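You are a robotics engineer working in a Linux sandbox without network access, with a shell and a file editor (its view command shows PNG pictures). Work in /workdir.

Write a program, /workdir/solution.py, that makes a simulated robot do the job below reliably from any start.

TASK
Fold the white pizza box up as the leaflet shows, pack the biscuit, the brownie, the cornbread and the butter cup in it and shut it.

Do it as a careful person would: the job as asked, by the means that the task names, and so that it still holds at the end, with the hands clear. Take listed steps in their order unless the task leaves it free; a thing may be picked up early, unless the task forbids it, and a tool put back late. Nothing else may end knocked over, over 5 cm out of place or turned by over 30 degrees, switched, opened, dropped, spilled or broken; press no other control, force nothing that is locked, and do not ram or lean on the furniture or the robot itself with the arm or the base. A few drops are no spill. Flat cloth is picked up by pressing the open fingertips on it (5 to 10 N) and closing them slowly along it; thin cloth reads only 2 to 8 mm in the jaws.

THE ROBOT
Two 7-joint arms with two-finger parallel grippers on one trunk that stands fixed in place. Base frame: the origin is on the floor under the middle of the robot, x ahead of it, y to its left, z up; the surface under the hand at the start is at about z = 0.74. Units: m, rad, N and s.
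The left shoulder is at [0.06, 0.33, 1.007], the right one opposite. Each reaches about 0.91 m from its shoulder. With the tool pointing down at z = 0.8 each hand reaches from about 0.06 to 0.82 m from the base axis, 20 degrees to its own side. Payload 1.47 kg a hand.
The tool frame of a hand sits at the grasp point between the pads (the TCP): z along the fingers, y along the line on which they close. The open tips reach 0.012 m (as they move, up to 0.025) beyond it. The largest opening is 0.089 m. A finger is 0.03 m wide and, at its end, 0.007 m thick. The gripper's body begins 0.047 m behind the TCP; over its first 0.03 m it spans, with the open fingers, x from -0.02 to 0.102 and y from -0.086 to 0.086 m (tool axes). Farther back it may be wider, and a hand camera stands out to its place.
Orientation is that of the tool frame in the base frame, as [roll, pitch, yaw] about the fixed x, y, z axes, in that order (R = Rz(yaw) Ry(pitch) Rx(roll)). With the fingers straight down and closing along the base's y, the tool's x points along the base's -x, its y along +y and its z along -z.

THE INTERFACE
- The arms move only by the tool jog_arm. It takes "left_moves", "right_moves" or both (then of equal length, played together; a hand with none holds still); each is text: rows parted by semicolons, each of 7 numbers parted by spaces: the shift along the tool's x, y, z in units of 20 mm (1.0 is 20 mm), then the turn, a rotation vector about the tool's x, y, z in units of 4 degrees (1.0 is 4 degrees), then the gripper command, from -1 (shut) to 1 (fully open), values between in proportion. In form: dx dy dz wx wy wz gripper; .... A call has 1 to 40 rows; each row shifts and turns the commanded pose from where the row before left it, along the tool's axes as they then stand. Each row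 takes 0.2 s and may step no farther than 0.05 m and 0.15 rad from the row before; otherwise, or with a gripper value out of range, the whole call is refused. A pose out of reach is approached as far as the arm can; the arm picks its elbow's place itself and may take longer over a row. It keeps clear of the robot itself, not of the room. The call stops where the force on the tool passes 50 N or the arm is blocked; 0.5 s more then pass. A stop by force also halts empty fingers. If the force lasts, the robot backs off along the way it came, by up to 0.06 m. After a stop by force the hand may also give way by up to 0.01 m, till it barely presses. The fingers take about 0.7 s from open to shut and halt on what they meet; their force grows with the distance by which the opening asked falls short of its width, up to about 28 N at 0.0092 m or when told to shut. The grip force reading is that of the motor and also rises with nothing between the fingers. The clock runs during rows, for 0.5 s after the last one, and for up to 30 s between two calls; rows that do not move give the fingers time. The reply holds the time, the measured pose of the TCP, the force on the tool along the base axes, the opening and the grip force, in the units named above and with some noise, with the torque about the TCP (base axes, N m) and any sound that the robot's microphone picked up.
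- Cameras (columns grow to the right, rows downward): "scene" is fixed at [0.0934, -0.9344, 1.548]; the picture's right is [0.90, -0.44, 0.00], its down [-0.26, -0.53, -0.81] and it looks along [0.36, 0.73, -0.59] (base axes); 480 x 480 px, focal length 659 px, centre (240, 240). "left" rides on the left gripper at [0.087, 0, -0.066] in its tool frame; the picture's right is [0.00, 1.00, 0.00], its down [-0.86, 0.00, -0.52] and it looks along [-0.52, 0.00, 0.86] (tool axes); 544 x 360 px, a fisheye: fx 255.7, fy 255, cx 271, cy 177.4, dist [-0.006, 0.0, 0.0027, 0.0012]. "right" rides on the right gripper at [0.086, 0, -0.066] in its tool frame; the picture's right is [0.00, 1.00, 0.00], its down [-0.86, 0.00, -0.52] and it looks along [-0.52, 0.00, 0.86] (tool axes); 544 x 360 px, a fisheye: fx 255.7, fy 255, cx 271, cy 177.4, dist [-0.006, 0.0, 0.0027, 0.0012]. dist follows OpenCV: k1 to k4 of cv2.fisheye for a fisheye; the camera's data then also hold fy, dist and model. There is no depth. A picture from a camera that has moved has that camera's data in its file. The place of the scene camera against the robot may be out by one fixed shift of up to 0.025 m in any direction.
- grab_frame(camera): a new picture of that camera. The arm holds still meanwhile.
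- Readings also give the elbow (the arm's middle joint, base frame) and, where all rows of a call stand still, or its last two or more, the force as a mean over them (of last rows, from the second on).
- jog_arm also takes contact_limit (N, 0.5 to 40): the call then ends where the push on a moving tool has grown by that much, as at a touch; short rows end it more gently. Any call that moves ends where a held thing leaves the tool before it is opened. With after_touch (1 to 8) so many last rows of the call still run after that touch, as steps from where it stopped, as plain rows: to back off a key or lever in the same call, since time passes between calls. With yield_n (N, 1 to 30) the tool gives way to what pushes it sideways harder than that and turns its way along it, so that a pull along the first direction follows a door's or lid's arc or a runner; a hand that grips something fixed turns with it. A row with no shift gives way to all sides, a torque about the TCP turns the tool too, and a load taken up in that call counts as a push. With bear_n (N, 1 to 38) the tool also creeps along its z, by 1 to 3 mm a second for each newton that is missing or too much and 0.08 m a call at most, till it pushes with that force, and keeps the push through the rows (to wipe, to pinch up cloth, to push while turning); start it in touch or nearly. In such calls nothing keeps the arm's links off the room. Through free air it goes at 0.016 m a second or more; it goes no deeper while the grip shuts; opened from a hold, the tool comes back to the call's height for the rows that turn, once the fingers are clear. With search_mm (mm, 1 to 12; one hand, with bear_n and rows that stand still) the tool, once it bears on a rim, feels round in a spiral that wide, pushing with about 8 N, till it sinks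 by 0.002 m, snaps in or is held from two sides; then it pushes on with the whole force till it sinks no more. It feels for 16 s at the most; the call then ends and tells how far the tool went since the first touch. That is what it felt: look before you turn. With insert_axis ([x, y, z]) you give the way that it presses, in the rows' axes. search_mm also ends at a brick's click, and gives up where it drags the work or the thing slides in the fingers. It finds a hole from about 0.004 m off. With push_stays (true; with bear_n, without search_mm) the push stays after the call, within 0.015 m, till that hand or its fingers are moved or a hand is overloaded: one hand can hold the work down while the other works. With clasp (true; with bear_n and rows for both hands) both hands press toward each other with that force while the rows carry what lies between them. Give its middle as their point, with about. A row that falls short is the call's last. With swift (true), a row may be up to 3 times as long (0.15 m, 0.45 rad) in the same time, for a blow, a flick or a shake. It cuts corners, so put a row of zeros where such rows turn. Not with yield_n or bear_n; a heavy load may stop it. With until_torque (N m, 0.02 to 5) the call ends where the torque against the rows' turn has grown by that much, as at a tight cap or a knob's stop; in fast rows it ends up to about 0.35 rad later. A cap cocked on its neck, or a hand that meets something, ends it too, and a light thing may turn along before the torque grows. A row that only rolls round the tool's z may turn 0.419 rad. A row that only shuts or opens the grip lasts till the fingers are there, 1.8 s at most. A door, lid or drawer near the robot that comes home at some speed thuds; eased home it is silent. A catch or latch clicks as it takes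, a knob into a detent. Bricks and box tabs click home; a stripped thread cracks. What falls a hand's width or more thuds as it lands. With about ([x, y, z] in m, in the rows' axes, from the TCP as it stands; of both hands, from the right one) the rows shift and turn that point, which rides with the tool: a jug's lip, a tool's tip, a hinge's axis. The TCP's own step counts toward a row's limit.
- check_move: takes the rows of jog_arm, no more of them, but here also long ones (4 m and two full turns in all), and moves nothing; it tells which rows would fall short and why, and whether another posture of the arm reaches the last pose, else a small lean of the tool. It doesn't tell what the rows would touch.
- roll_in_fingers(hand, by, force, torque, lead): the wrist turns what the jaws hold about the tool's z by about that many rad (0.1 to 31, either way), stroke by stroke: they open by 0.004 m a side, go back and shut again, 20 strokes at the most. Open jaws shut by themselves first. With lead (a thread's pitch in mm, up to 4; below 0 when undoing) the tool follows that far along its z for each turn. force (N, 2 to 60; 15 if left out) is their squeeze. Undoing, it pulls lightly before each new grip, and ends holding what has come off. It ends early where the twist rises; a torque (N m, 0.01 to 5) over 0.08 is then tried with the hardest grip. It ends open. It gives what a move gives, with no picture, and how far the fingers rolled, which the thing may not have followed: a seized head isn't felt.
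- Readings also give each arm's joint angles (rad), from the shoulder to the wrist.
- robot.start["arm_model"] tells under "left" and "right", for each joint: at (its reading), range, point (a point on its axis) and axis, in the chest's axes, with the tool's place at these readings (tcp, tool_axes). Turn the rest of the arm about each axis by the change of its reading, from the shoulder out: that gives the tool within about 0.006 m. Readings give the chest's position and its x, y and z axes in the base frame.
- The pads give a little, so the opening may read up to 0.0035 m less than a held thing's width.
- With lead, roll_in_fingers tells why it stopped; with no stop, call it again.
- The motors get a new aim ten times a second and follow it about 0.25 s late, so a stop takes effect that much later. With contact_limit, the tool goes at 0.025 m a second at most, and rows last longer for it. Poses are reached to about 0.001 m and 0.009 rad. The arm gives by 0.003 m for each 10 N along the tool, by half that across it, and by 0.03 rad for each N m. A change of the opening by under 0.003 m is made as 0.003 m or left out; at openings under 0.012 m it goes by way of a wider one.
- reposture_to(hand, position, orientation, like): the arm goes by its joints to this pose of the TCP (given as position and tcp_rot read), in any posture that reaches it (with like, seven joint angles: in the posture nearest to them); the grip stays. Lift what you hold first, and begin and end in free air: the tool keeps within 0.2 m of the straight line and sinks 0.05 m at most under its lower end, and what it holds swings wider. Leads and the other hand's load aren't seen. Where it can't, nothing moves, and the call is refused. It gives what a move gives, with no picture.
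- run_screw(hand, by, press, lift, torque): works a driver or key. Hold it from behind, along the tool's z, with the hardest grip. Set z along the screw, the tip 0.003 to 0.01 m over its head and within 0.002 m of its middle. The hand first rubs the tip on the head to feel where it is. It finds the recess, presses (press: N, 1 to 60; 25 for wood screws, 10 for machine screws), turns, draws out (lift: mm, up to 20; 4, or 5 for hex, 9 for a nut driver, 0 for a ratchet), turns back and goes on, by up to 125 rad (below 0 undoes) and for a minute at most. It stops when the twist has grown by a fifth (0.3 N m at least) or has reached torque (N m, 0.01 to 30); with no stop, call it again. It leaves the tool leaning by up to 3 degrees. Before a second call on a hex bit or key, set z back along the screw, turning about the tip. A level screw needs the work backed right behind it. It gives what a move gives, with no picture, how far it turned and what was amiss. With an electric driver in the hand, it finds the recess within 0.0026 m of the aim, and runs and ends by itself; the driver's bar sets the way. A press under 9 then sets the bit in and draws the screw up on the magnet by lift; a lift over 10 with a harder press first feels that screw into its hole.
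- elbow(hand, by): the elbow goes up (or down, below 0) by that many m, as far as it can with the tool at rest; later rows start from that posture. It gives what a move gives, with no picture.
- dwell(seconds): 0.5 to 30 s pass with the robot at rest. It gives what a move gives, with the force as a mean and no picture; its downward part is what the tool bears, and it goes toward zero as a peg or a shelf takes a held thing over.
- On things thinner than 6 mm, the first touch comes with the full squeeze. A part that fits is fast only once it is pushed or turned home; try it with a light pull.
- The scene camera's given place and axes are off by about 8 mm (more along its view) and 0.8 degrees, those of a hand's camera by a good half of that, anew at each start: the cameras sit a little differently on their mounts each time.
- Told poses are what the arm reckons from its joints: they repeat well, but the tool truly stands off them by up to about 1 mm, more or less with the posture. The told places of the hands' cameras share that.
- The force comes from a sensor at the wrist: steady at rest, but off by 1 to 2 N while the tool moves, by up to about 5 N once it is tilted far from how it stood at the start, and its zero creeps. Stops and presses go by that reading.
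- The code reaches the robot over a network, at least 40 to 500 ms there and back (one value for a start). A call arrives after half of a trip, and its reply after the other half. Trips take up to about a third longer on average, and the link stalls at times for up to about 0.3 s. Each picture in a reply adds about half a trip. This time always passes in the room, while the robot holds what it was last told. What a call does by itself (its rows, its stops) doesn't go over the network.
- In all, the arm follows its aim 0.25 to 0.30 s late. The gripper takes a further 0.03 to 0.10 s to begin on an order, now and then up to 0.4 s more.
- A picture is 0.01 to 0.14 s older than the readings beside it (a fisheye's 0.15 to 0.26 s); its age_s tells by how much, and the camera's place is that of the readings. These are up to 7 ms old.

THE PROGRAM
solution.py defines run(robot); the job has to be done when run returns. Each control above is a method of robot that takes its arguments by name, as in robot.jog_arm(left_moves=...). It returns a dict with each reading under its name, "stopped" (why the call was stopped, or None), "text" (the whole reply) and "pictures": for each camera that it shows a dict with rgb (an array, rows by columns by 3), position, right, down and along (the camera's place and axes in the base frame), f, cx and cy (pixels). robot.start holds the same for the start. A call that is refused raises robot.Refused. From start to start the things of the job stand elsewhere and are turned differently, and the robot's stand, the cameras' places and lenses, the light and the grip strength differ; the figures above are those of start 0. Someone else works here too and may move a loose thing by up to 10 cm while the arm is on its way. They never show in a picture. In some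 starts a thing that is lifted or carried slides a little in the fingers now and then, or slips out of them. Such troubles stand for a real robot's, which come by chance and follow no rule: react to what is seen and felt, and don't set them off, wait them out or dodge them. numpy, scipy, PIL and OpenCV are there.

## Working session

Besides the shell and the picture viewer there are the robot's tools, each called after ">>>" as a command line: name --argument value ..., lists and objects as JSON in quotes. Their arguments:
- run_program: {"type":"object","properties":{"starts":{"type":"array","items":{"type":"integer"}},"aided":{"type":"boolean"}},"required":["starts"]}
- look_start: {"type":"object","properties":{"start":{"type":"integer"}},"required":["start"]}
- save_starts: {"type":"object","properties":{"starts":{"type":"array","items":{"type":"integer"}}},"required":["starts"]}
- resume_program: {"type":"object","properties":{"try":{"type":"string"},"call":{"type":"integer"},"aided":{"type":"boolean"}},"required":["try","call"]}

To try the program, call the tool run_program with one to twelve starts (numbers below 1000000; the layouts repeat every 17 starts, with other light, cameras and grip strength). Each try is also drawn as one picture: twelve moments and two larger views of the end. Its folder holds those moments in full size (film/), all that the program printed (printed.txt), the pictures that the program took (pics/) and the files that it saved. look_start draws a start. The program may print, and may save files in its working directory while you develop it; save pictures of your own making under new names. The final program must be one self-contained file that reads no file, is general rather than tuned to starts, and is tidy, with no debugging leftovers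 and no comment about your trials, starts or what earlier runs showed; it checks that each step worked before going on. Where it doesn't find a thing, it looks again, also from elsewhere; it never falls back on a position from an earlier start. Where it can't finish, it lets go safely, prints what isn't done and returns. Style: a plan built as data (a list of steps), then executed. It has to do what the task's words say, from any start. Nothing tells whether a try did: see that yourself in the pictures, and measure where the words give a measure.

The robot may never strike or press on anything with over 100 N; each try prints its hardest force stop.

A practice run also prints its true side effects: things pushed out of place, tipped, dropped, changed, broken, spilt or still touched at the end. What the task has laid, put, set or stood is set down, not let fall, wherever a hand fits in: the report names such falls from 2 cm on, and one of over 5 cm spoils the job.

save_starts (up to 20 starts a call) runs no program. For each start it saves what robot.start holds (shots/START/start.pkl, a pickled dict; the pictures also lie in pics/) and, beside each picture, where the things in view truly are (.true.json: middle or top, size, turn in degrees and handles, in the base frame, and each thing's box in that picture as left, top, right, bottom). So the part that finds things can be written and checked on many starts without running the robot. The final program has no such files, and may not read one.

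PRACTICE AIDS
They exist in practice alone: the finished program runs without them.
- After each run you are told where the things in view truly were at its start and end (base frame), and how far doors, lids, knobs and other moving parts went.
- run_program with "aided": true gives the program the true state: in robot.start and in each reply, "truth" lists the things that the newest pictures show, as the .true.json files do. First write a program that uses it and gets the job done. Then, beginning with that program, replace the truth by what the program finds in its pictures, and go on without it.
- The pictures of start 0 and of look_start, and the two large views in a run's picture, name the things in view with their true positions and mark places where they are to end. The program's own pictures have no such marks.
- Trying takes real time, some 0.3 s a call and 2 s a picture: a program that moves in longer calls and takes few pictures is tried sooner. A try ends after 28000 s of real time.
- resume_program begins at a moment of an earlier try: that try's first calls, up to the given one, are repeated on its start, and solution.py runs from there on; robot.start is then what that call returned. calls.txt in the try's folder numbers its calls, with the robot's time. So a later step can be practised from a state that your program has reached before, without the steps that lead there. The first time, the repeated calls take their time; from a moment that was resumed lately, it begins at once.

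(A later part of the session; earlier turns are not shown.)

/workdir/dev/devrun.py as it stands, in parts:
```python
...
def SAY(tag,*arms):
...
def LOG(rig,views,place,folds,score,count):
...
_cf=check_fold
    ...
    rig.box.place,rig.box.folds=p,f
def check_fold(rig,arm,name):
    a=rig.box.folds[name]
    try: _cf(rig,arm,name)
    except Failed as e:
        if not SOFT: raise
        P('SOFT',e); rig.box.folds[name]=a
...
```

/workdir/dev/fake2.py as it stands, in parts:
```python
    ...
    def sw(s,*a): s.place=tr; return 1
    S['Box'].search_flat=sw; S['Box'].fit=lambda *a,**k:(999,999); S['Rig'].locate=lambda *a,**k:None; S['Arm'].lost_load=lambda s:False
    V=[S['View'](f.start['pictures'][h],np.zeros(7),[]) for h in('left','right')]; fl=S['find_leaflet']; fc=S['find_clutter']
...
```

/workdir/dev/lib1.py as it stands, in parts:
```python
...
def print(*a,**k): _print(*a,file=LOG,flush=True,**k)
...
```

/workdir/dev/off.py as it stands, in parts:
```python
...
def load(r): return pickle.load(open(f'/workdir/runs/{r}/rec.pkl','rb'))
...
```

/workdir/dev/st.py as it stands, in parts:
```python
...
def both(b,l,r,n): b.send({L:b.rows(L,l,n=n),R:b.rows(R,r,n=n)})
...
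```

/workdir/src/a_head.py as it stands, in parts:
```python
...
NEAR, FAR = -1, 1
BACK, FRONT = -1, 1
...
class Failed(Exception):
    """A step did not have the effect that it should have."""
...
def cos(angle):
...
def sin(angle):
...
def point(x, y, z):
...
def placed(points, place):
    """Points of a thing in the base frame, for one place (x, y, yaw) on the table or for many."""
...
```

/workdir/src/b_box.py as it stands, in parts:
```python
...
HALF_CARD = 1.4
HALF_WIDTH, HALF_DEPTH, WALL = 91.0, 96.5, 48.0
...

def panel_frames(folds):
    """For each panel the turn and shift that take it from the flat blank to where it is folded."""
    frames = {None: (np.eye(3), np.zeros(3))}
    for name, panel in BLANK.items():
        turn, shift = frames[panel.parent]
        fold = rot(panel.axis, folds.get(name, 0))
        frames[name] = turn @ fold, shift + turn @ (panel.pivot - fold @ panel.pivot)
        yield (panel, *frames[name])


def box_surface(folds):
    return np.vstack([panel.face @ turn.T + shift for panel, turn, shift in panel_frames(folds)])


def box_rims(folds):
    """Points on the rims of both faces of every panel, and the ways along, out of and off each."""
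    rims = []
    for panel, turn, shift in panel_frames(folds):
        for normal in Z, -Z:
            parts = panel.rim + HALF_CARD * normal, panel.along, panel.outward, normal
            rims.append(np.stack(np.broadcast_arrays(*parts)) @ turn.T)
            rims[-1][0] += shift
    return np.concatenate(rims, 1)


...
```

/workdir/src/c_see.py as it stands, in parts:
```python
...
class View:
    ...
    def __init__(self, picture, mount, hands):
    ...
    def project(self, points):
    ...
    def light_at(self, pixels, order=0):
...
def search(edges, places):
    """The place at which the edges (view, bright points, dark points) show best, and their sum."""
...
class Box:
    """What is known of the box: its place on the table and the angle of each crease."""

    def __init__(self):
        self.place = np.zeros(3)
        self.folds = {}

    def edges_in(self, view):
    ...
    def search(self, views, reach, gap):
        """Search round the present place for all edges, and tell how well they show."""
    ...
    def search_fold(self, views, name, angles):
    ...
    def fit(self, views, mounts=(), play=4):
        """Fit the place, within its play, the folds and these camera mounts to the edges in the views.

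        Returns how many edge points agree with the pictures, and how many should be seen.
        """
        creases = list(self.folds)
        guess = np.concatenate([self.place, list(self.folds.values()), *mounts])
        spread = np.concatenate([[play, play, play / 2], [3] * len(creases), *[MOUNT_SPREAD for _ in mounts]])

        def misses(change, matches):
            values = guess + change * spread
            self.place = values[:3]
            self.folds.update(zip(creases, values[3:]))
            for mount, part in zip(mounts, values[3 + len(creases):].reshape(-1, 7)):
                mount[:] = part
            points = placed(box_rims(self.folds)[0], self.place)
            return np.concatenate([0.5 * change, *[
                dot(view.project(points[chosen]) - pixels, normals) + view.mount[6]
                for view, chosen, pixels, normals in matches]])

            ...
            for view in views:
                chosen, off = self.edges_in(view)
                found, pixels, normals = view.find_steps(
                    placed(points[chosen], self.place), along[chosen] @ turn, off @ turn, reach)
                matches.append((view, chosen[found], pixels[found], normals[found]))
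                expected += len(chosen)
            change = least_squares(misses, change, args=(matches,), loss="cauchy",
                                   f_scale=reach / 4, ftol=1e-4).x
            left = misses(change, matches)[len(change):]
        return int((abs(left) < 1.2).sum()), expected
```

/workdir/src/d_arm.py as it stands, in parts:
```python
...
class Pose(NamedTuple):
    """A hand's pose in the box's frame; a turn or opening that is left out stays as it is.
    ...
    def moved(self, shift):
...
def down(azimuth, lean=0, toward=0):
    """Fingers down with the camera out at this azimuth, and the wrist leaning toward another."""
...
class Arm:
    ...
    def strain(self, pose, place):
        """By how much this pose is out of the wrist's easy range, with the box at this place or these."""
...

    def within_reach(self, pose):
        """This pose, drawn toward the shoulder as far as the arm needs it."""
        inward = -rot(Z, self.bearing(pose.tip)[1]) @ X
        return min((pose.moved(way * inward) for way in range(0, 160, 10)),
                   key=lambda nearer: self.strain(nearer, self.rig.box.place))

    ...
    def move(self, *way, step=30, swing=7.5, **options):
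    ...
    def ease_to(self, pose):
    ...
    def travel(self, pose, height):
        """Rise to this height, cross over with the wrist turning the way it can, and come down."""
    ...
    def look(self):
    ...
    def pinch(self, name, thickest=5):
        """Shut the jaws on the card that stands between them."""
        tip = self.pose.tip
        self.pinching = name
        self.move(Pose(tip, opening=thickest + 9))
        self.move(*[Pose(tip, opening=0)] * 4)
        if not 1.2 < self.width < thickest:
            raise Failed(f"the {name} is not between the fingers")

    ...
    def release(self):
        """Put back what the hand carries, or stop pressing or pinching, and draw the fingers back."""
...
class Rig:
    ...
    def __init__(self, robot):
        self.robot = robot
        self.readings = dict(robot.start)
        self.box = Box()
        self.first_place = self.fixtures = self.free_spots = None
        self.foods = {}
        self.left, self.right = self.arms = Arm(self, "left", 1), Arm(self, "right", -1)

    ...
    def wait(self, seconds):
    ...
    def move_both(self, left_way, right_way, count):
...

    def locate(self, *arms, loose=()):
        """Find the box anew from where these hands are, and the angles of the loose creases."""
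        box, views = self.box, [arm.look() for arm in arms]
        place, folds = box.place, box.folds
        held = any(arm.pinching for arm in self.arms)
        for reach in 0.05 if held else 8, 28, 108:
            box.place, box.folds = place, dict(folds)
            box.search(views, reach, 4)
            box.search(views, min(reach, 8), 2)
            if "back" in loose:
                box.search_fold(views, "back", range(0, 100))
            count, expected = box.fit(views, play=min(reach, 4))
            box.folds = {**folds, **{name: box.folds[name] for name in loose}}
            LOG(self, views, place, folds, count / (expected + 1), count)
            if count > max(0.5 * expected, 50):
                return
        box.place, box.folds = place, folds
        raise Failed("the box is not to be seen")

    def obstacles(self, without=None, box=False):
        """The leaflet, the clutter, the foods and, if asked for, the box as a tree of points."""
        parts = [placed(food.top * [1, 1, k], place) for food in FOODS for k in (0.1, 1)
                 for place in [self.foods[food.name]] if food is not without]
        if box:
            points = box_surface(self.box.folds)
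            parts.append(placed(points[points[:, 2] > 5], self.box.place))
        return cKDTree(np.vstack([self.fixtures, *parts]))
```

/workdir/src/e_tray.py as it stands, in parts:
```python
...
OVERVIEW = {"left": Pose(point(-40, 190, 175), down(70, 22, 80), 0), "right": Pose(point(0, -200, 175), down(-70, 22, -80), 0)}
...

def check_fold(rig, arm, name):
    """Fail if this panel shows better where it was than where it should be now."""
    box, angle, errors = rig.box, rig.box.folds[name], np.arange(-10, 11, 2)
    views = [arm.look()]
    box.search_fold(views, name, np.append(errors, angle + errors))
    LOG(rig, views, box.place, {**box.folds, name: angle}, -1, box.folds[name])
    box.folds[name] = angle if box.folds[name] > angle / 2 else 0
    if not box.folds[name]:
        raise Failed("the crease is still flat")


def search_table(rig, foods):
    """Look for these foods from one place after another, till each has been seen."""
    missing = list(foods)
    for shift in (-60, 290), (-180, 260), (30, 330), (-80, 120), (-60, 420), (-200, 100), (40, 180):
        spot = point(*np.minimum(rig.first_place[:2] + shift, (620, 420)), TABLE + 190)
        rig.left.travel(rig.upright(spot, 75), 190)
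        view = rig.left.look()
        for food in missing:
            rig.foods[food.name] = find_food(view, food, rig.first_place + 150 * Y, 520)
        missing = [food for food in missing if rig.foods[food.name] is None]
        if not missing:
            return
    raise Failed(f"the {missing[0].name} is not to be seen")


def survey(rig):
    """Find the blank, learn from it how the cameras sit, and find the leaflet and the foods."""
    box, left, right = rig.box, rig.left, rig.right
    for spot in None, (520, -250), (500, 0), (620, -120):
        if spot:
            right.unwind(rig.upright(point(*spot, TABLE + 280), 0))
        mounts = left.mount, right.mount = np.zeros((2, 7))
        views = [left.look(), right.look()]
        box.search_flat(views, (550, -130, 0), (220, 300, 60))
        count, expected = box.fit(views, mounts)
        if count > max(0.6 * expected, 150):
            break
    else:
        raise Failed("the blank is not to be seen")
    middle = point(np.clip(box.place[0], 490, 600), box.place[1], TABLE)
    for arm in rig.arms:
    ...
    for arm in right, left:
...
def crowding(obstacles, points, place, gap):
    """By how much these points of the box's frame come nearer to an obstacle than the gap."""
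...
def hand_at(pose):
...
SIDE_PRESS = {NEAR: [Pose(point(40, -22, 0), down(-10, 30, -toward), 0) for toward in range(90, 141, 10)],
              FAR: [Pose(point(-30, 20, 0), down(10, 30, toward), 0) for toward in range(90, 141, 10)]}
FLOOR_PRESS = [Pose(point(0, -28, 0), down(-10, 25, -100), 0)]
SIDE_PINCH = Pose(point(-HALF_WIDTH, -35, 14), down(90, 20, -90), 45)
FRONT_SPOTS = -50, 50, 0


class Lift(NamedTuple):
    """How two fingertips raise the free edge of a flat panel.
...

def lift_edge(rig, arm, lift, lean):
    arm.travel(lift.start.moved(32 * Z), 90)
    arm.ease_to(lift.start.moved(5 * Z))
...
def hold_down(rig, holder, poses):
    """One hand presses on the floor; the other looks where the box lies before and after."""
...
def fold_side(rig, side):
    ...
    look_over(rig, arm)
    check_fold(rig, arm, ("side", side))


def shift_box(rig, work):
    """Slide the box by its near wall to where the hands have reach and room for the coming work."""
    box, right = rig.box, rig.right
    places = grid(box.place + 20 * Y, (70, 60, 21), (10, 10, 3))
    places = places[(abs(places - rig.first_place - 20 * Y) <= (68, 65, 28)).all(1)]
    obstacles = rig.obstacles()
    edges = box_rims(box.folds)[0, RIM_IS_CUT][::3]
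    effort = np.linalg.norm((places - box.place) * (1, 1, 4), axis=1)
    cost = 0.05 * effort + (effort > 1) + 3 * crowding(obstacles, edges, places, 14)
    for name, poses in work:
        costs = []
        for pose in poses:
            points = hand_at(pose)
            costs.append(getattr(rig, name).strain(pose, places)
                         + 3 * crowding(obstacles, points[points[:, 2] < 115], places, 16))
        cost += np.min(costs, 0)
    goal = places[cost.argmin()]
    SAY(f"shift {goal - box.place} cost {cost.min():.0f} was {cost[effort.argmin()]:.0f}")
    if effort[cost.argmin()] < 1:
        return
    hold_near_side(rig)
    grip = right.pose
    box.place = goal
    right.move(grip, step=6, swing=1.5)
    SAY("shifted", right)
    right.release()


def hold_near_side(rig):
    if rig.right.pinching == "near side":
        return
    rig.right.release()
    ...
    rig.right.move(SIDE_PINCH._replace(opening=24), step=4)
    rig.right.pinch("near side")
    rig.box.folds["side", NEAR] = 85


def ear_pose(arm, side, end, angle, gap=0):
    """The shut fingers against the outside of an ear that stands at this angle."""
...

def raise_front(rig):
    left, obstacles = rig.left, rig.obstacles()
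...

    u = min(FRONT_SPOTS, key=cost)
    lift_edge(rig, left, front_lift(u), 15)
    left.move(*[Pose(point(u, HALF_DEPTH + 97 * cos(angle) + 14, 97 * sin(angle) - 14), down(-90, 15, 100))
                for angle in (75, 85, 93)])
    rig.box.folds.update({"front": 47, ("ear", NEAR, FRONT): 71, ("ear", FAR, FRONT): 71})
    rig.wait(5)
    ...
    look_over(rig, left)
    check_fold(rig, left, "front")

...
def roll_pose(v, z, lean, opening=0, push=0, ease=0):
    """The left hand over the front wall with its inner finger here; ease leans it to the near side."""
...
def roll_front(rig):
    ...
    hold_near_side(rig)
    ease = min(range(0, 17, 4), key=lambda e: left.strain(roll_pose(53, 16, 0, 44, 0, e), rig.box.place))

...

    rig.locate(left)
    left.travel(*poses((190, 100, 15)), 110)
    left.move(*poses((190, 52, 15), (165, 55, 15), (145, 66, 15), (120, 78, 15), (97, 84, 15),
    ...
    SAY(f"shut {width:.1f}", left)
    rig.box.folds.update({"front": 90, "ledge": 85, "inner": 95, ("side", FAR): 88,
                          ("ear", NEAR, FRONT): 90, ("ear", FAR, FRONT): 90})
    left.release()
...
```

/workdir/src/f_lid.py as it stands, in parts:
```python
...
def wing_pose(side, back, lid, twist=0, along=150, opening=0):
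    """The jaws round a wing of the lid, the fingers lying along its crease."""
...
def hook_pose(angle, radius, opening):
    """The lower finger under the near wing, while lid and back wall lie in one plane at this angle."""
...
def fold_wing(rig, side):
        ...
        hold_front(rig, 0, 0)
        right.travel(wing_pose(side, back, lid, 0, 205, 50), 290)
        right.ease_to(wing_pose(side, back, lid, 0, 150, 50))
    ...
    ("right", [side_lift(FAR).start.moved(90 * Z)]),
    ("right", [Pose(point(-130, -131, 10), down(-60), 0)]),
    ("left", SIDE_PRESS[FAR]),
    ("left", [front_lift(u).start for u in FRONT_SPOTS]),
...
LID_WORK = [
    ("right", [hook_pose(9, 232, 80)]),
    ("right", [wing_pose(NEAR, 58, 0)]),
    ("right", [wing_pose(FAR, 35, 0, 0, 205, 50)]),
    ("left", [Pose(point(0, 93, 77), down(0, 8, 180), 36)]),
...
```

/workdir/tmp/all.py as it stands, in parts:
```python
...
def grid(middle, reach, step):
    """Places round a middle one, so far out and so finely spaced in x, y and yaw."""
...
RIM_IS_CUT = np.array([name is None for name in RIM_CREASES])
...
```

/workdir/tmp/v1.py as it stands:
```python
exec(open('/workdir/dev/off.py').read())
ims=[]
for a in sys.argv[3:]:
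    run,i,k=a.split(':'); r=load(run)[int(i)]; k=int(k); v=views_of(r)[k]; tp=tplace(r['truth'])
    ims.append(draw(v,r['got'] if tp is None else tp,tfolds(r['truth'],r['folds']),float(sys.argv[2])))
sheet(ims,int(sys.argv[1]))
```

```bash
cd /workdir && for s in 0 6 7 11; do echo == $s; grep -Ev "^push|^walk|^peak|LT[0-9]" runs/053_start$s/log.txt | sed -E 's/^(#[0-9]+) .* call/\1 call/' | tail -n $([ $s = 7 ] && echo 60 || echo 12) | cut -c1-230; done
```

```text
== 0
#7 call 112 t=250
ear L[-49.8 92.6 9.7] F[0.1 0.4 -0.4] e[-0.3 0.4 -0.2] ns=80 nfe=115
 loc -1.00 63 ns~85 e[-0.3 0.4 -0.2] ns=78 nfe=64
#8 call 118 t=267
up L[-50.3 105.3 82.7] F[0.1 1.5 -1.3] e[-1.2 -1.6 -0.2] nfe=89 ffe=89 fw=89 wt=7 iw=6
 loc 0.42 86 ns~85 fs~77 e[2.7 2.6 -0.2] nfe=71 ffe=70 fw=48 wt=1 iw=1
 loc 0.42 86 ns~85 fs~77 e[2.7 2.6 -0.2]
 loc 0.42 86 ns~85 fs~77 e[2.7 2.6 -0.2]
EXC Failed('the box is not to be seen') [('raise_front', 1116), ('look_over', 839), ('locate', 809)]
at L[-40.3 189.4 175.3] F[-0.1 -0.1 -0.8] R[-1.8 -31.7 3. ] F[0.3 0. 31. ] e[-1.2 -1.6 -0.2]
[array([-25.,   1.,  34., 122.,  24.,  61.,  63.]), array([-112.,  -33.,  138.,  124.,   81.,   39.,  -22.])]
last e[-1.2 -1.6 -0.2]
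== 6
ear L[-50.1 93. 9.3] F[0.5 0.9 0.3] e[-1. -1.6 -0.5] ns=83 nfe=113
 loc -1.00 57 ns~85 nfe~57 e[-1. -1.6 -0.5] ns=79 nfe=62
#8 call 119 t=254
up L[-49.5 107.6 82.8] F[-0. 2.1 -0.4] e[-2. -2.6 -0.5] nfe=89 ffe=89 fw=88 wt=6 iw=5
 loc 0.50 111 ns~85 fs~77 e[-1.1 -2. 0.2] nfe=70 ffe=69 fw=47 wt=1 iw=1
 loc -1.00 45 ns~85 fs~77 e[-1.1 -2. 0.2]
#9 call 137 t=297
 loc 0.61 140 ns~85 fs~77 e[-1.1 -1.7 -0. ]
EXC Failed('the near side is not between the fingers') [('roll_front', 1133), ('hold_near_side', 1070), ('pinch', 689)]
at L[-38.1 189.6 174.7] F[0.2 0.4 -0.2] R[-89.7 -34.4 16. ] F[1.2 -0.2 2.7] e[4.9 -2.6 -0. ] ns=85 nfe=81 fw=43
[array([ -1.,  19.,  38., 107.,  12.,  49.,  97.]), array([ -33.,    8.,   34.,  146.,   32.,   30., -117.])]
last e[4.9 -2.6 -0. ]
== 7
 loc 0.98 227 e[0.6 -0.6 -0.2]
 loc 0.97 249 e[0.7 -0.5 -0.2] ns=80 nfe=-1 nbe=-1
 loc -1.00 79 e[0.7 -0.5 -0.2]
#2 call 52 t=113
shift [-20. 0. 0.] cost 2 was 28 e[0.7 -0.5 -0.2]
 loc 0.95 246 e[-0.1 -0.8 -0.2]
shifted R[-91. -35.6 13.7] F[0.2 0.6 3.7] e[0.9 0.5 -0.2] ns=90
#3 call 63 t=137
 loc 0.92 232 e[-0.3 -0.3 -0.2]
 loc 0.88 213 ns~85 e[-1.2 -0.7 -0.2] ns=80
 loc 0.76 217 ns~85 e[0.6 -0.8 0.2] fs=80 ffe=-1
 loc -1.00 77 ns~85 e[0.6 -0.8 0.2]
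#4 call 88 t=194
ear R[64. -61.8 10.5] F[-0.7 0.7 0.1] e[0.6 -0.8 0.2] fs=76 fbe=154
 loc -1.00 -2 ns~85 fbe~-2 e[0.6 -0.8 0.2] fbe=87
SOFT the crease is still flat
#5 call 94 t=210
ear R[-62.3 -62.7 9.4] F[0.8 0.4 -0.1] e[0.6 -0.8 0.2] ns=78 nbe=159
 loc -1.00 89 ns~85 e[0.6 -0.8 0.2] nbe=90
#6 call 100 t=226
 loc 0.81 245 ns~85 e[0.5 -0.4 0.3]
 loc 0.86 219 ns~85 e[-0.1 0.3 0.2]
ear L[49.7 92.3 9.8] F[-0.6 -0.2 0.7] e[-0.2 -0.7 0.2] fs=82 ffe=112
 loc -1.00 -2 ns~85 ffe~-2 e[-0.2 -0.7 0.2] fs=74 ffe=62
SOFT the crease is still flat
#7 call 113 t=257
ear L[-49.1 93.1 10.8] F[-0.2 0. 0.2] e[-1.2 -0.6 0.2] ns=83 nfe=113
 loc -1.00 55 ns~85 nfe~55 e[-1.2 -0.6 -0.8] ns=69 nfe=62
#8 call 119 t=272
up L[-50.9 105.2 82.1] F[0.4 1.3 1. ] e[-2.3 -1.5 0.2] nfe=90 ffe=89 fw=89 wt=7 iw=6
 loc 0.56 124 ns~85 fs~77 e[-1.1 -1.1 0.7] nfe=69 ffe=70 fw=48 wt=1 iw=1
 loc -1.00 45 ns~85 fs~77 e[-1.1 -1.1 0.7]
#9 call 137 t=317
 loc 0.56 128 ns~85 fs~77 e[-0.7 -1.2 0.6]
 loc 0.74 173 fs~77 nfe~71 e[2.6 -2.5 -0.6] ns=90 nfe=86 fw=43
level ease 0 L[10.3 63.5 53.2] F[1.7 0. 7.6] e[3.4 -4.6 -1.6] fs=86 nfe=90 ffe=110 fw=90 wt=77 iw=10
b L[9.7 77.7 27.3] F[-0.2 0.4 5.9] e[2.6 -2.5 -0.6] fs=90 ffe=90 fw=88 wt=97 iw=22
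down L[9.4 75.4 6.8] F[-0.4 0.4 2.8] e[1.7 -1.4 0.4] iw=34
shut 9.2 L[9.4 92.7 4.4] F[0.6 -2.6 1.5] e[2.8 -0.5 0.4] fs=88 fw=90 wt=71 iw=109
#10 call 158 t=366
   !! heard: click, click
seat L[9. 92. 51.4] F[3.6 -3.7 15.1] e[2.7 -1.5 0.4] wt=81 iw=98
#11 call 162 t=375
shift [-10. 20. -3.] cost 2 was 75 e[2.6 -2.5 -0.6]
shifted R[-89. -36.2 14.7] F[0.2 0.7 -0.4] e[2.8 -2.4 0.4]
#12 call 165 t=380
 loc 0.80 188 e[3.6 -3.6 0.1]
under R[-111. -259.3 67.3] F[0. 0.9 0. ] e[3.9 2.4 0.1]
pinched R[-111.3 -243.9 131.7] F[0.1 -0.8 0.1] e[3.8 0.4 0.1] lid=9
led R[-110.8 -69. 196.4] F[0.4 -0. -0.5] e[3.8 0.4 0.1]
#13 call 182 t=426
twisted 3.2 R[-81.9 -181.3 182.3] F[0.6 2.6 -1.4] e[2.7 -0.5 -0.9] lid=5 nw=99
#14 call 187 t=441
 loc 0.49 165 e[-0.6 0.6 0.2] bw=36
 loc 0.49 162 e[-2.4 -0.2 0.7]
 loc 0.49 162 e[-2.4 -0.2 0.7]
EXC Failed('the box is not to be seen') [('fold_wing', 1259), ('view_lid', 1227), ('locate', 809)]
at L[0.7 93.8 16.8] F[-0.1 0.2 2.2] R[30.6 -199.9 290. ] F[0.3 1. 0. ] e[3.8 0.4 0.1]
[array([ 19.,  42.,  30.,  94., -26.,  50.,  62.]), array([-65.,   2.,  60., 102.,  -2.,  78.,  13.])]
last e[3.8 0.4 0.1]
== 11
 loc -1.00 0 ns~85 fbe~0 e[-0.6 -1.9 -0.1] fbe=89
SOFT the crease is still flat
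#5 call 94 t=219
ear R[-63.3 -61.6 10.1] F[0.4 -0.4 -0.5] e[-0.6 -1.9 -0.1] ns=77 nbe=159
 loc -1.00 93 ns~85 e[-0.6 -1.9 -0.1] nbe=90
#6 call 100 t=234
 loc 0.76 220 ns~85 e[0.1 -0.8 -0.2]
 loc 0.78 187 ns~85 e[-0. -1. -0.1]
EXC Failed('the left hand met something on its way') [('fold_ear', 1090), ('ease_to', 636)]
at L[152.5 131.8 29.2] F[-0.6 -0.4 -0.4] R[-0.6 -29. 4. ] F[2.8 5. 28.8] e[0.6 -1.8 -0.1]
[array([ 16.,  67.,  28.,  58., -41.,  32.,  74.]), array([-116.,  -27.,  141.,  132.,   94.,   21.,   -8.])]
last e[0.6 -1.8 -0.1]
```

```bash
cd /workdir && python3 - <<'P'
exec(open('dev/off.py').read())
for r in ('053_start0','053_start7','053_start11'):
    print(r,[(i,x['step']) for i,x in enumerate(load(r))])
P
python3 tmp/v1.py 3 1.2 053_start7:10:0 053_start7:11:0 053_start7:14:0 053_start7:15:0 053_start0:16:0 053_start7:21:0
```

```text
053_start0 [(0, 0), (1, 1), (2, 1), (3, 1), (4, 1), (5, 2), (6, 3), (7, 3), (8, 3), (9, 3), (10, 4), (11, 5), (12, 6), (13, 6), (14, 6), (15, 7), (16, 8), (17, 8), (18, 8)]
053_start7 [(0, 0), (1, 1), (2, 1), (3, 1), (4, 1), (5, 2), (6, 3), (7, 3), (8, 3), (9, 3), (10, 4), (11, 5), (12, 6), (13, 6), (14, 6), (15, 7), (16, 8), (17, 8), (18, 9), (19, 9), (20, 12), (21, 14), (22, 14), (23, 14)]
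053_start11 [(0, 0), (1, 1), (2, 1), (3, 1), (4, 1), (5, 2), (6, 3), (7, 3), (8, 3), (9, 3), (10, 4), (11, 5), (12, 6), (13, 6)]
```

View /workdir/tmp/a.png

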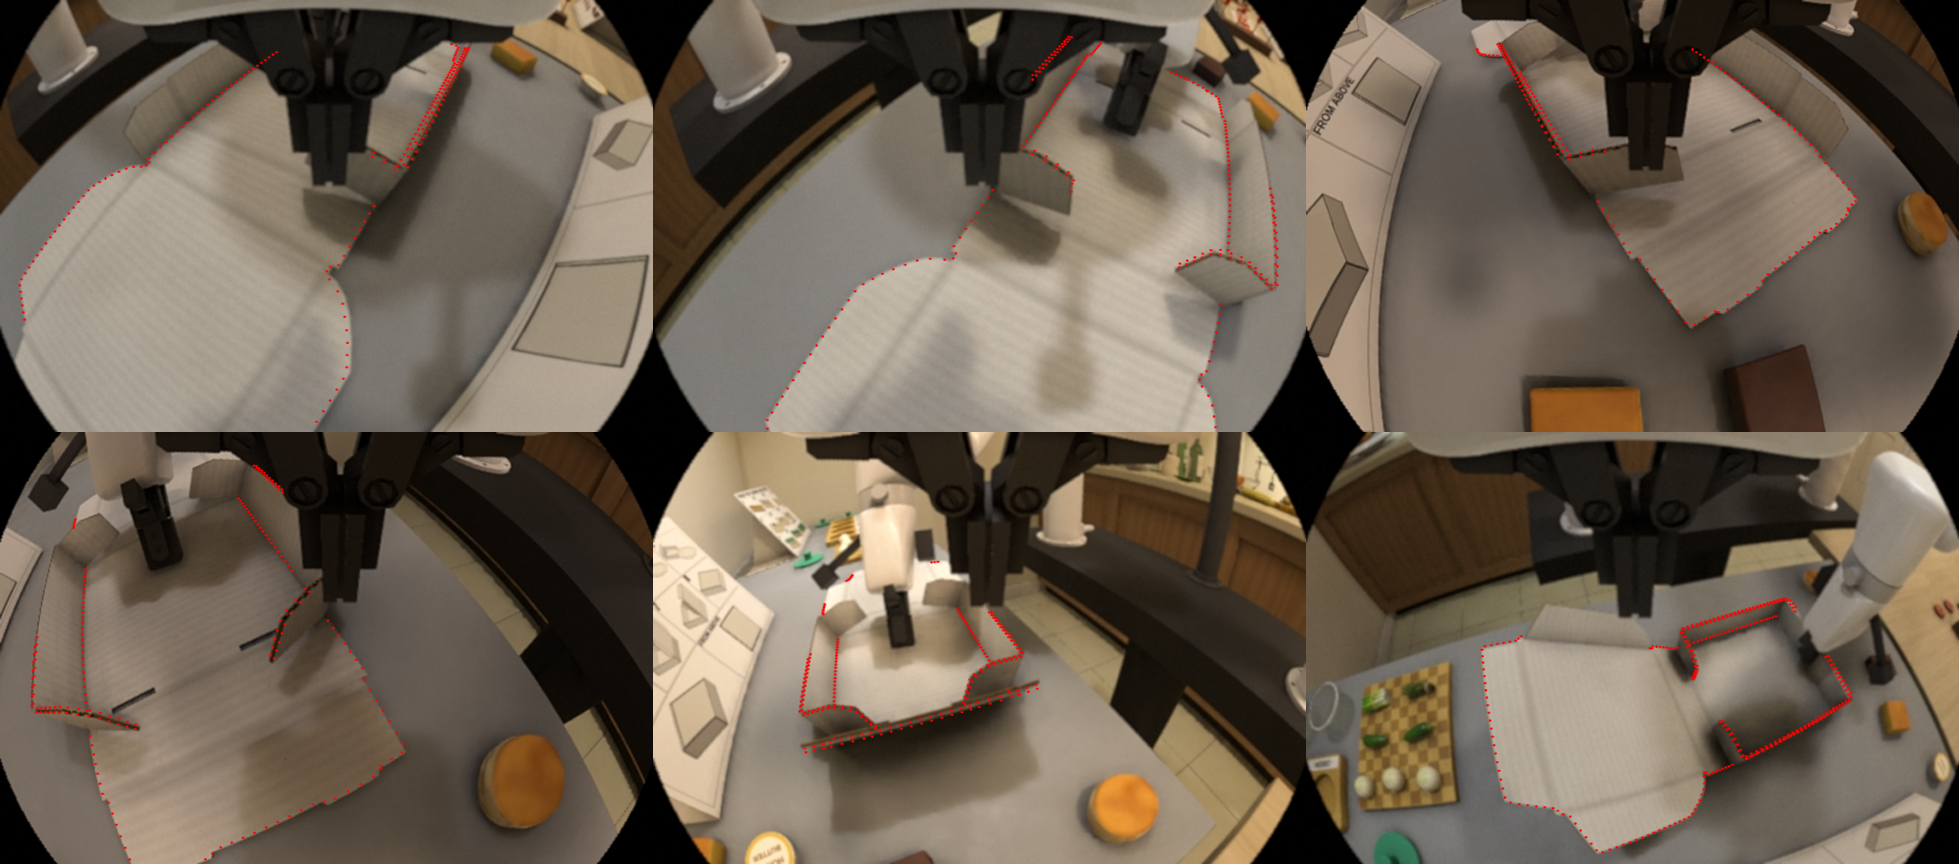

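```bash
cd /workdir && cat > tmp/ed.py <<'P'
def sub(f,a,b):
    f='/workdir/'+f; s=open(f).read(); assert s.count(a)==1,(f,a,s.count(a)); open(f,'w').write(s.replace(a,b))
def between(f,a,b,new):
    f='/workdir/'+f; s=open(f).read(); i=s.index(a); j=s.index(b,i+1); open(f,'w').write(s[:i]+new+s[j:])
A,B,C,C2,D,E,F,G,DEV='src/a_head.py src/b_box.py src/c_see.py src/c2_things.py src/d_arm.py src/e_tray.py src/f_lid.py src/g_run.py dev/devrun.py'.split()
P
python3 - <<'P'
exec(open('tmp/ed.py').read())
between(B,'def box_surface(','def box_rims(','''def box_surface(folds, names=BLANK):
    return np.vstack([panel.face @ turn.T + shift
                      for name, (panel, turn, shift) in zip(BLANK, panel_frames(folds)) if name in names])


''')
sub(C,'''            return np.concatenate([0.5 * change, *[''','''            return np.concatenate([np.tile(change / 20, 100), *[''')
sub(C,'''misses(change, matches)[len(change):]''','''misses(change, matches)[100 * len(change):]''')
between(D,'    def locate(self','    def obstacles(','''    def locate(self, *arms, loose=()):
        """Find the box anew from where these hands are, and the angles of the loose creases."""
        views, found = [arm.look() for arm in arms], []
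        for reach in 0.03 if any(arm.pinching for arm in self.arms) else 8, 28, 108:
            box = Box(self.box.place, self.box.folds)
            box.search(views, reach, 4)
            box.search(views, min(reach, 8), 2)
            if "back" in loose:
                box.search_fold(views, "back", range(100))
            share = box.fit(views, play=min(reach, 4))
            found.append((share - reach / 1000, box))
            if share > 0.55:
                break
        share, box = max(found, key=first)
        place, folds = self.box.place, dict(self.box.folds) #DEV
        if share < 0.3:
            LOG(self, views, place, folds, share, len(found))
            raise Failed("the box is not to be seen")
        self.box.place = box.place
        self.box.folds.update({name: box.folds[name] for name in loose})
        LOG(self, views, place, folds, share, len(found))

''')
sub(C,'''    def __init__(self):
        self.place = np.zeros(3)
        self.folds = {}
''','''    def __init__(self, place, folds):
        self.place, self.folds = place, dict(folds)
''')
sub(D,'self.box = Box()','self.box = Box(np.zeros(3), {})')
sub(C,'Returns how many edge points agree with the pictures, and how many should be seen.','Returns the share of the edge points that agree with the pictures.')
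sub(C,'return int((abs(left) < 1.2).sum()), expected','return (abs(left) < 1.2).sum() / max(expected, 130 * len(views))')
sub(E,'''        count, expected = box.fit(views, mounts)
        if count > max(0.6 * expected, 150):''','''        if box.fit(views, mounts) > 0.58:''')
sub(E,'''    count, expected = box.fit(views, mounts)
    LOG(rig, views, box.place, {}, count / expected, count)
    if count < 0.6 * expected:''','''    share = box.fit(views, mounts)
    LOG(rig, views, box.place, {}, share, 0)
    if share < 0.6:''')
sub(D,'''    def within_reach(''','''    def least_lean(self, pose_at, leans=range(0, 31, 2)):
        """The first of these leans at which the pose that goes with it is within easy reach."""
        return min(leans, key=lambda lean: self.strain(pose_at(lean), self.rig.box.place))

    def within_reach(''')
between(E,'def check_fold(','def search_table(','''def check_fold(rig, name, before, after):
    """Fail unless two views from one spot differ where this panel lay or where it should stand."""
    box, exposure, changes = rig.box, np.median(after.light - before.light), []
    for angle in 0, box.folds[name]:
        points = placed(box_surface({**box.folds, name: angle}, [name]), box.place)
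        change = after.light_at(after.project(points)) - before.light_at(before.project(points))
        changes.append(np.mean(abs(change - exposure) > 0.08))
    SAY(f"changed {np.array(changes) * 100}")
    if max(changes) < 0.4:
        box.folds[name] = 0
        raise Failed("the crease is still flat")


''')
sub(E,'''    lift_edge(rig, arm, lift, lean)
    arm.move(*[side''','''    before = arm.look()
    lift_edge(rig, arm, lift, lean)
    arm.move(*[side''')
sub(E,'check_fold(rig, arm, ("side", side))','check_fold(rig, ("side", side), before, arm.look())')
sub(E,'''    rig.right.pinch("near side")
    rig.box.folds["side", NEAR] = 85
''','''    rig.right.pinch("near side", 9)
''')
between(E,'def ear_pose(','def raise_front(','''def ear_pose(side, end, lean, angle=0, gap=25):
    """The shut fingers beside the outside of an ear that stands at this angle."""
    outward = side * cos(angle) * X + end * sin(angle) * Y
    along = end * cos(angle) * Y - side * sin(angle) * X
    turn = down(60 * end, lean, 180)
    thickness = np.max([(15, 6.3, 0), (8, 12.5, 0)] @ abs(outward @ turn))
    gap += HALF_CARD + thickness + 40 * max(turn[:, 2] @ outward, 0)
    return Pose(point(side * HALF_WIDTH, end * 93, 10) + 38 * along + gap * outward, turn, 0)


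def fold_ear(rig, side, end, peak):
    """One hand holds the floor down; the other sweeps the ear in, so far that it stays as needed."""
    arm, holder = rig.arms[::end]
    hold_down(rig, holder, FLOOR_PRESS if end == FRONT else SIDE_PRESS[FAR])
    lookout = Pose(point(60 * side - 45, 115 * end, 80), down(60 * end), 0)
    arm.travel(lookout, 80)
    before = arm.look()
    lean = arm.least_lean(lambda lean: ear_pose(side, end, lean).moved(65 * Z))
    arm.move(ear_pose(side, end, lean).moved(65 * Z))
    arm.ease_to(ear_pose(side, end, lean))
    arm.move(*[ear_pose(side, end, lean * max(1 - angle / 120, 0), angle, 0)
               for angle in np.linspace(0, peak, 12)], step=14)
    rig.box.folds["ear", side, end] = 0.55 * peak
    rig.wait(2)
    SAY(f"ear {lean}", arm)
    way = [ear_pose(side, end, lean / 2, angle, 0) for angle in np.linspace(peak - 20, 45, 5)]
    arm.move(*way, way[-1].moved(65 * Z), lookout)
    check_fold(rig, ("ear", side, end), before, arm.look())


''')
sub(E,'''    u = min(FRONT_SPOTS, key=cost)
''','''    u, before = min(FRONT_SPOTS, key=cost), left.look()
''')
sub(E,'''    rig.box.folds.update({"front": 47, ("ear", NEAR, FRONT): 71, ("ear", FAR, FRONT): 71})''','''    rig.box.folds.update(FRONT_RAISED)''')
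sub(E,'check_fold(rig, left, "front")','check_fold(rig, "front", before, left.look())')
sub(E,'''FRONT_SPOTS = -50, 50, 0
''','''FRONT_SPOTS = -50, 50, 0
FRONT_RAISED = {"front": 47, **both("side", 70), **both("ear", 70, FRONT)}
FRONT_ROLLED = {"front": 90, "ledge": 82, "inner": 98, **both("side", 89), **both("ear", 90, FRONT)}
''')
sub(B,'''def panel_frames(''','''def both(kind, angle, *end):
    """The same fold for the near and the far panel of a kind."""
    return {(kind, side, *end): angle for side in (NEAR, FAR)}


def panel_frames(''')
sub(E,'''    rig.box.folds.update({"front": 90, "ledge": 85, "inner": 95, ("side", FAR): 88,
                          ("ear", NEAR, FRONT): 90, ("ear", FAR, FRONT): 90})''','''    rig.box.folds.update(FRONT_ROLLED)''')
sub(E,'''    ease = min(range(0, 17, 4), key=lambda e: left.strain(roll_pose(53, 16, 0, 44, 0, e), rig.box.place))''','''    ease = left.least_lean(lambda ease: roll_pose(53, 16, 0, 44, 0, ease), range(0, 17, 4))''')
sub(E,'''    rig.locate(left)
    left.travel(*poses''','''    left.travel(*poses''')
sub(F,'''    ("right", [Pose(point(-130, -131, 10), down(-60), 0)]),
''','''    ("right", [ear_pose(NEAR, BACK, 0)]),
    ("left", [ear_pose(FAR, FRONT, lean) for lean in (0, 10, 20)]),
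''')
sub(F,'wing_pose(side, back, lid, 0, 205, 50)','wing_pose(side, back, lid, 0, 190, 50)')
sub(F,'wing_pose(FAR, 35, 0, 0, 205, 50)','wing_pose(FAR, 33, 0, 0, 195, 50)')
sub(D,'''        if not 1.2 < self.width < thickest:''','''        SAY(f"pinch {self.width:.1f}")
        if not 1.2 < self.width < thickest:''')
sub(DEV,'''def check_fold(rig,arm,name):
    a=rig.box.folds[name]
    try: _cf(rig,arm,name)''','''def check_fold(rig,name,*v):
    a=rig.box.folds[name]
    try: _cf(rig,name,*v)''')
sub('dev/fake2.py',"lambda *a,**k:(999,999)","lambda *a,**k:1")
P
sed -i 's/^S\[.FOODLOG/XX/' dev/fake2.py; sh mk.sh 16 && time python3 dev/fake2.py "range(0,17)"
```

```text
0 [-10. 10. 0.] cost 2 was 29 [10. -10. 9.] cost 3 was 105 |
1 [0. 0. 0.] cost 0 was 0 [-20. 10. -15.] cost 4 was 147 |
2 [-60. 20. 21.] cost 82 was 393 [0. 0. -12.] cost 3 was 73 |
3 [0. -20. 0.] cost 2 was 53 [-20. 0. 9.] cost 3 was 38 |
4 [-60. 70. -15.] cost 7 was 195 [0. 0. 3.] cost 2 was 10 |
5 [-10. 10. 12.] cost 4 was 40 [0. -10. 3.] cost 2 was 21 |
6 [-20. 0. 0.] cost 2 was 36 [-10. 10. -6.] cost 2 was 76 |
7 [-10. 10. 3.] cost 2 was 38 [-10. 20. -9.] cost 3 was 115 |
8 [50. 50. -18.] cost 12 was 85 [10. -40. 21.] cost 216 was 396 |
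9 [-30. 20. 6.] cost 3 was 58 [-10. 0. -3.] cost 2 was 23 |
10 [-50. -20. -9.] cost 4 was 154 [0. 0. 3.] cost 2 was 17 |
11 [-10. 10. 0.] cost 2 was 14 [70. -30. 21.] cost 64 was 353 |
12 [0. 10. 21.] cost 39 was 85 [0. 20. 3.] cost 2 was 38 |
13 [-50. -40. 9.] cost 5 was 159 [0. 0. 0.] cost 0 was 0 |
14 [30. -10. 18.] cost 6 was 82 [0. 0. -3.] cost 2 was 14 |
15 [-40. -20. 0.] cost 3 was 94 [-20. 30. -12.] cost 4 was 151 |
16 [-40. -10. 3.] cost 3 was 94 [20. -10. 9.] cost 3 was 103 |
time 505
survey:898  ikerr 907(#2) q7 177(#2)
fold_side:1041  wrist 637(#4)
fold_ear:1105  wrist 634(#2)
fold_ear:1110  ikerr 11(#2) wrist 638(#2)
fold_ear:1116  wrist 637(#2)
raise_lid:1266  ikerr 904(#8)
fold_wing:1282  q7 148(#8)
fold_wing:1286  q7 141(#8)
fold_wing:1279  wrist 645(#13)
fold_flap:1292  wrist 638(#13)
real	1m42.777s
user	1m42.284s
sys	0m0.660s
```

```bash
cd /workdir && python3 - <<'P'
exec(open('tmp/ed.py').read())
between(E,'def shift_box(','def hold_near_side(','''def shift_box(rig, work):
    """Slide the box by its near wall to where the hands have reach and room for the coming work."""
    box, right, obstacles = rig.box, rig.right, rig.obstacles()
    places = np.vstack([box.place, grid(rig.first_place + 10 * Y, (80, 70, 27), (10, 10, 3))])
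    edges = box_rims(box.folds)[0, RIM_IS_CUT][::3]
    effort = np.linalg.norm((places - box.place) * (1, 1, 4), axis=1)
    cost = 0.05 * effort + (effort > 0)
    parts = [] #DEV
    for share, gap in (0.5, 6), (1, 14):
        cost += 3 * crowding(obstacles, edges, box.place + share * (places - box.place), gap)
    parts.append(cost.copy()) #DEV
    for name, poses in work:
        costs = []
        for pose in poses:
            points = hand_at(pose)
            costs.append(getattr(rig, name).strain(pose, places)
                         + 3 * crowding(obstacles, points[points[:, 2] < 115], places, 16))
        cost += np.min(costs, 0)
        parts.append(np.min(costs, 0)) #DEV
    SAY(f"shift {places[cost.argmin()] - box.place} cost {np.array(parts)[:, cost.argmin()].round() if cost.min() > 12 else ''} was {cost[0]:.0f}")
    if cost.argmin() == 0:
        return
    hold_near_side(rig)
    grip = right.pose
    box.place = places[cost.argmin()]
    right.move(grip, step=6, swing=1.5)
    SAY("shifted", right)
    right.release()


''')
sub(F,'''    ("right", [hook_pose(9, 232, 80)]),
''','''    ("right", [SIDE_PINCH]),
    ("right", [hook_pose(9, 232, 80)]),
''')
sub(F,'''    ("right", [ear_pose(NEAR, BACK, 0)]),
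''','''    ("right", [SIDE_PINCH]),
    ("right", [ear_pose(NEAR, BACK, 0)]),
''')
P
sh mk.sh 16 && time python3 dev/fake2.py "[2,8,11,12,13]"; python3 - <<'P'
import pickle
L=pickle.load(open('/workdir/dev/layouts.pkl','rb'))
for n in range(17): print(n,[(k[:5],[round(x*1000) for x in L[n][k]['centre'][:2]],L[n][k]['yaw']) for k in('white pizza box','leaflet') if k in L[n]])
P
```

```text
2 [-80. 40. 24.] cost [18. 0. 0. 0. 0. 0. 0. 0. 0.] was 394 [0. -10. -12.] cost was 65 |
8 [50. 50. -18.] cost was 135 [10. 0. 45.] cost was 396 |
11 [-10. 10. 0.] cost was 14 [80. 0. 27.] cost was 353 |
12 [0. 10. 24.] cost [6. 0. 0. 0. 27. 0. 0. 0. 0.] was 115 [0. 20. 0.] cost was 34 |
13 [-50. -40. 9.] cost was 169 [0. 0. 0.] cost was 0 |
time 504
survey:898  ikerr 907(#2) q7 177(#2)
shift_box:1076 {'L.body/R.cam'} clear 0(#11)
shift_box:1078 {'L.body/R.cam'} clear 0(#11)
raise_lid:1255 {'L.body/R.cam'} clear 8(#11)
fold_wing:1284  q7 146(#12)
fold_wing:1281  wrist 645(#13)
fold_flap:1294  wrist 638(#13)
0 [('white', [528, -17], 177.0)]
1 [('white', [519, -238], -167.0)]
2 [('white', [638, -263], 158.0)]
3 [('white', [481, 19], -173.0)]
4 [('white', [641, -220], -174.0)]
5 [('white', [546, -208], 159.0)]
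6 [('white', [553, -237], -179.0)]
7 [('white', [539, -199], -173.0)]
8 [('white', [455, -169], 156.0), ('leafl', [797, -254], -98.0)]
9 [('white', [572, -250], 171.0)]
10 [('white', [620, -101], -178.0)]
11 [('white', [547, -102], 143.0)]
12 [('white', [442, -111], 172.0)]
13 [('white', [615, -146], 166.0)]
14 [('white', [494, -236], 158.0)]
15 [('white', [617, -198], -173.0)]
16 [('white', [595, -142], 161.0)]
real	0m44.495s
user	0m44.132s
sys	0m0.560s
```

```bash
cd /workdir && python3 - <<'P'
exec(open('tmp/ed.py').read())
sub(E,'''    right.move(grip, step=6, swing=1.5)
''','''    rig.move_both([rig.left.within_reach(OVERVIEW["left"])], [grip], int(effort[cost.argmin()] / 5) + 4)
''')
P
sh mk.sh 16 && python3 dev/fake2.py "[8,11]"; sh mk.sh
```

```text
8 [50. 50. -18.] cost was 135 [10. 0. 45.] cost was 396 |
11 [-10. 10. 0.] cost was 14 [80. 0. 27.] cost was 353 |
time 507
survey:898  q7 165(#8)
fold_wing:1284  q7 143(#8)
```

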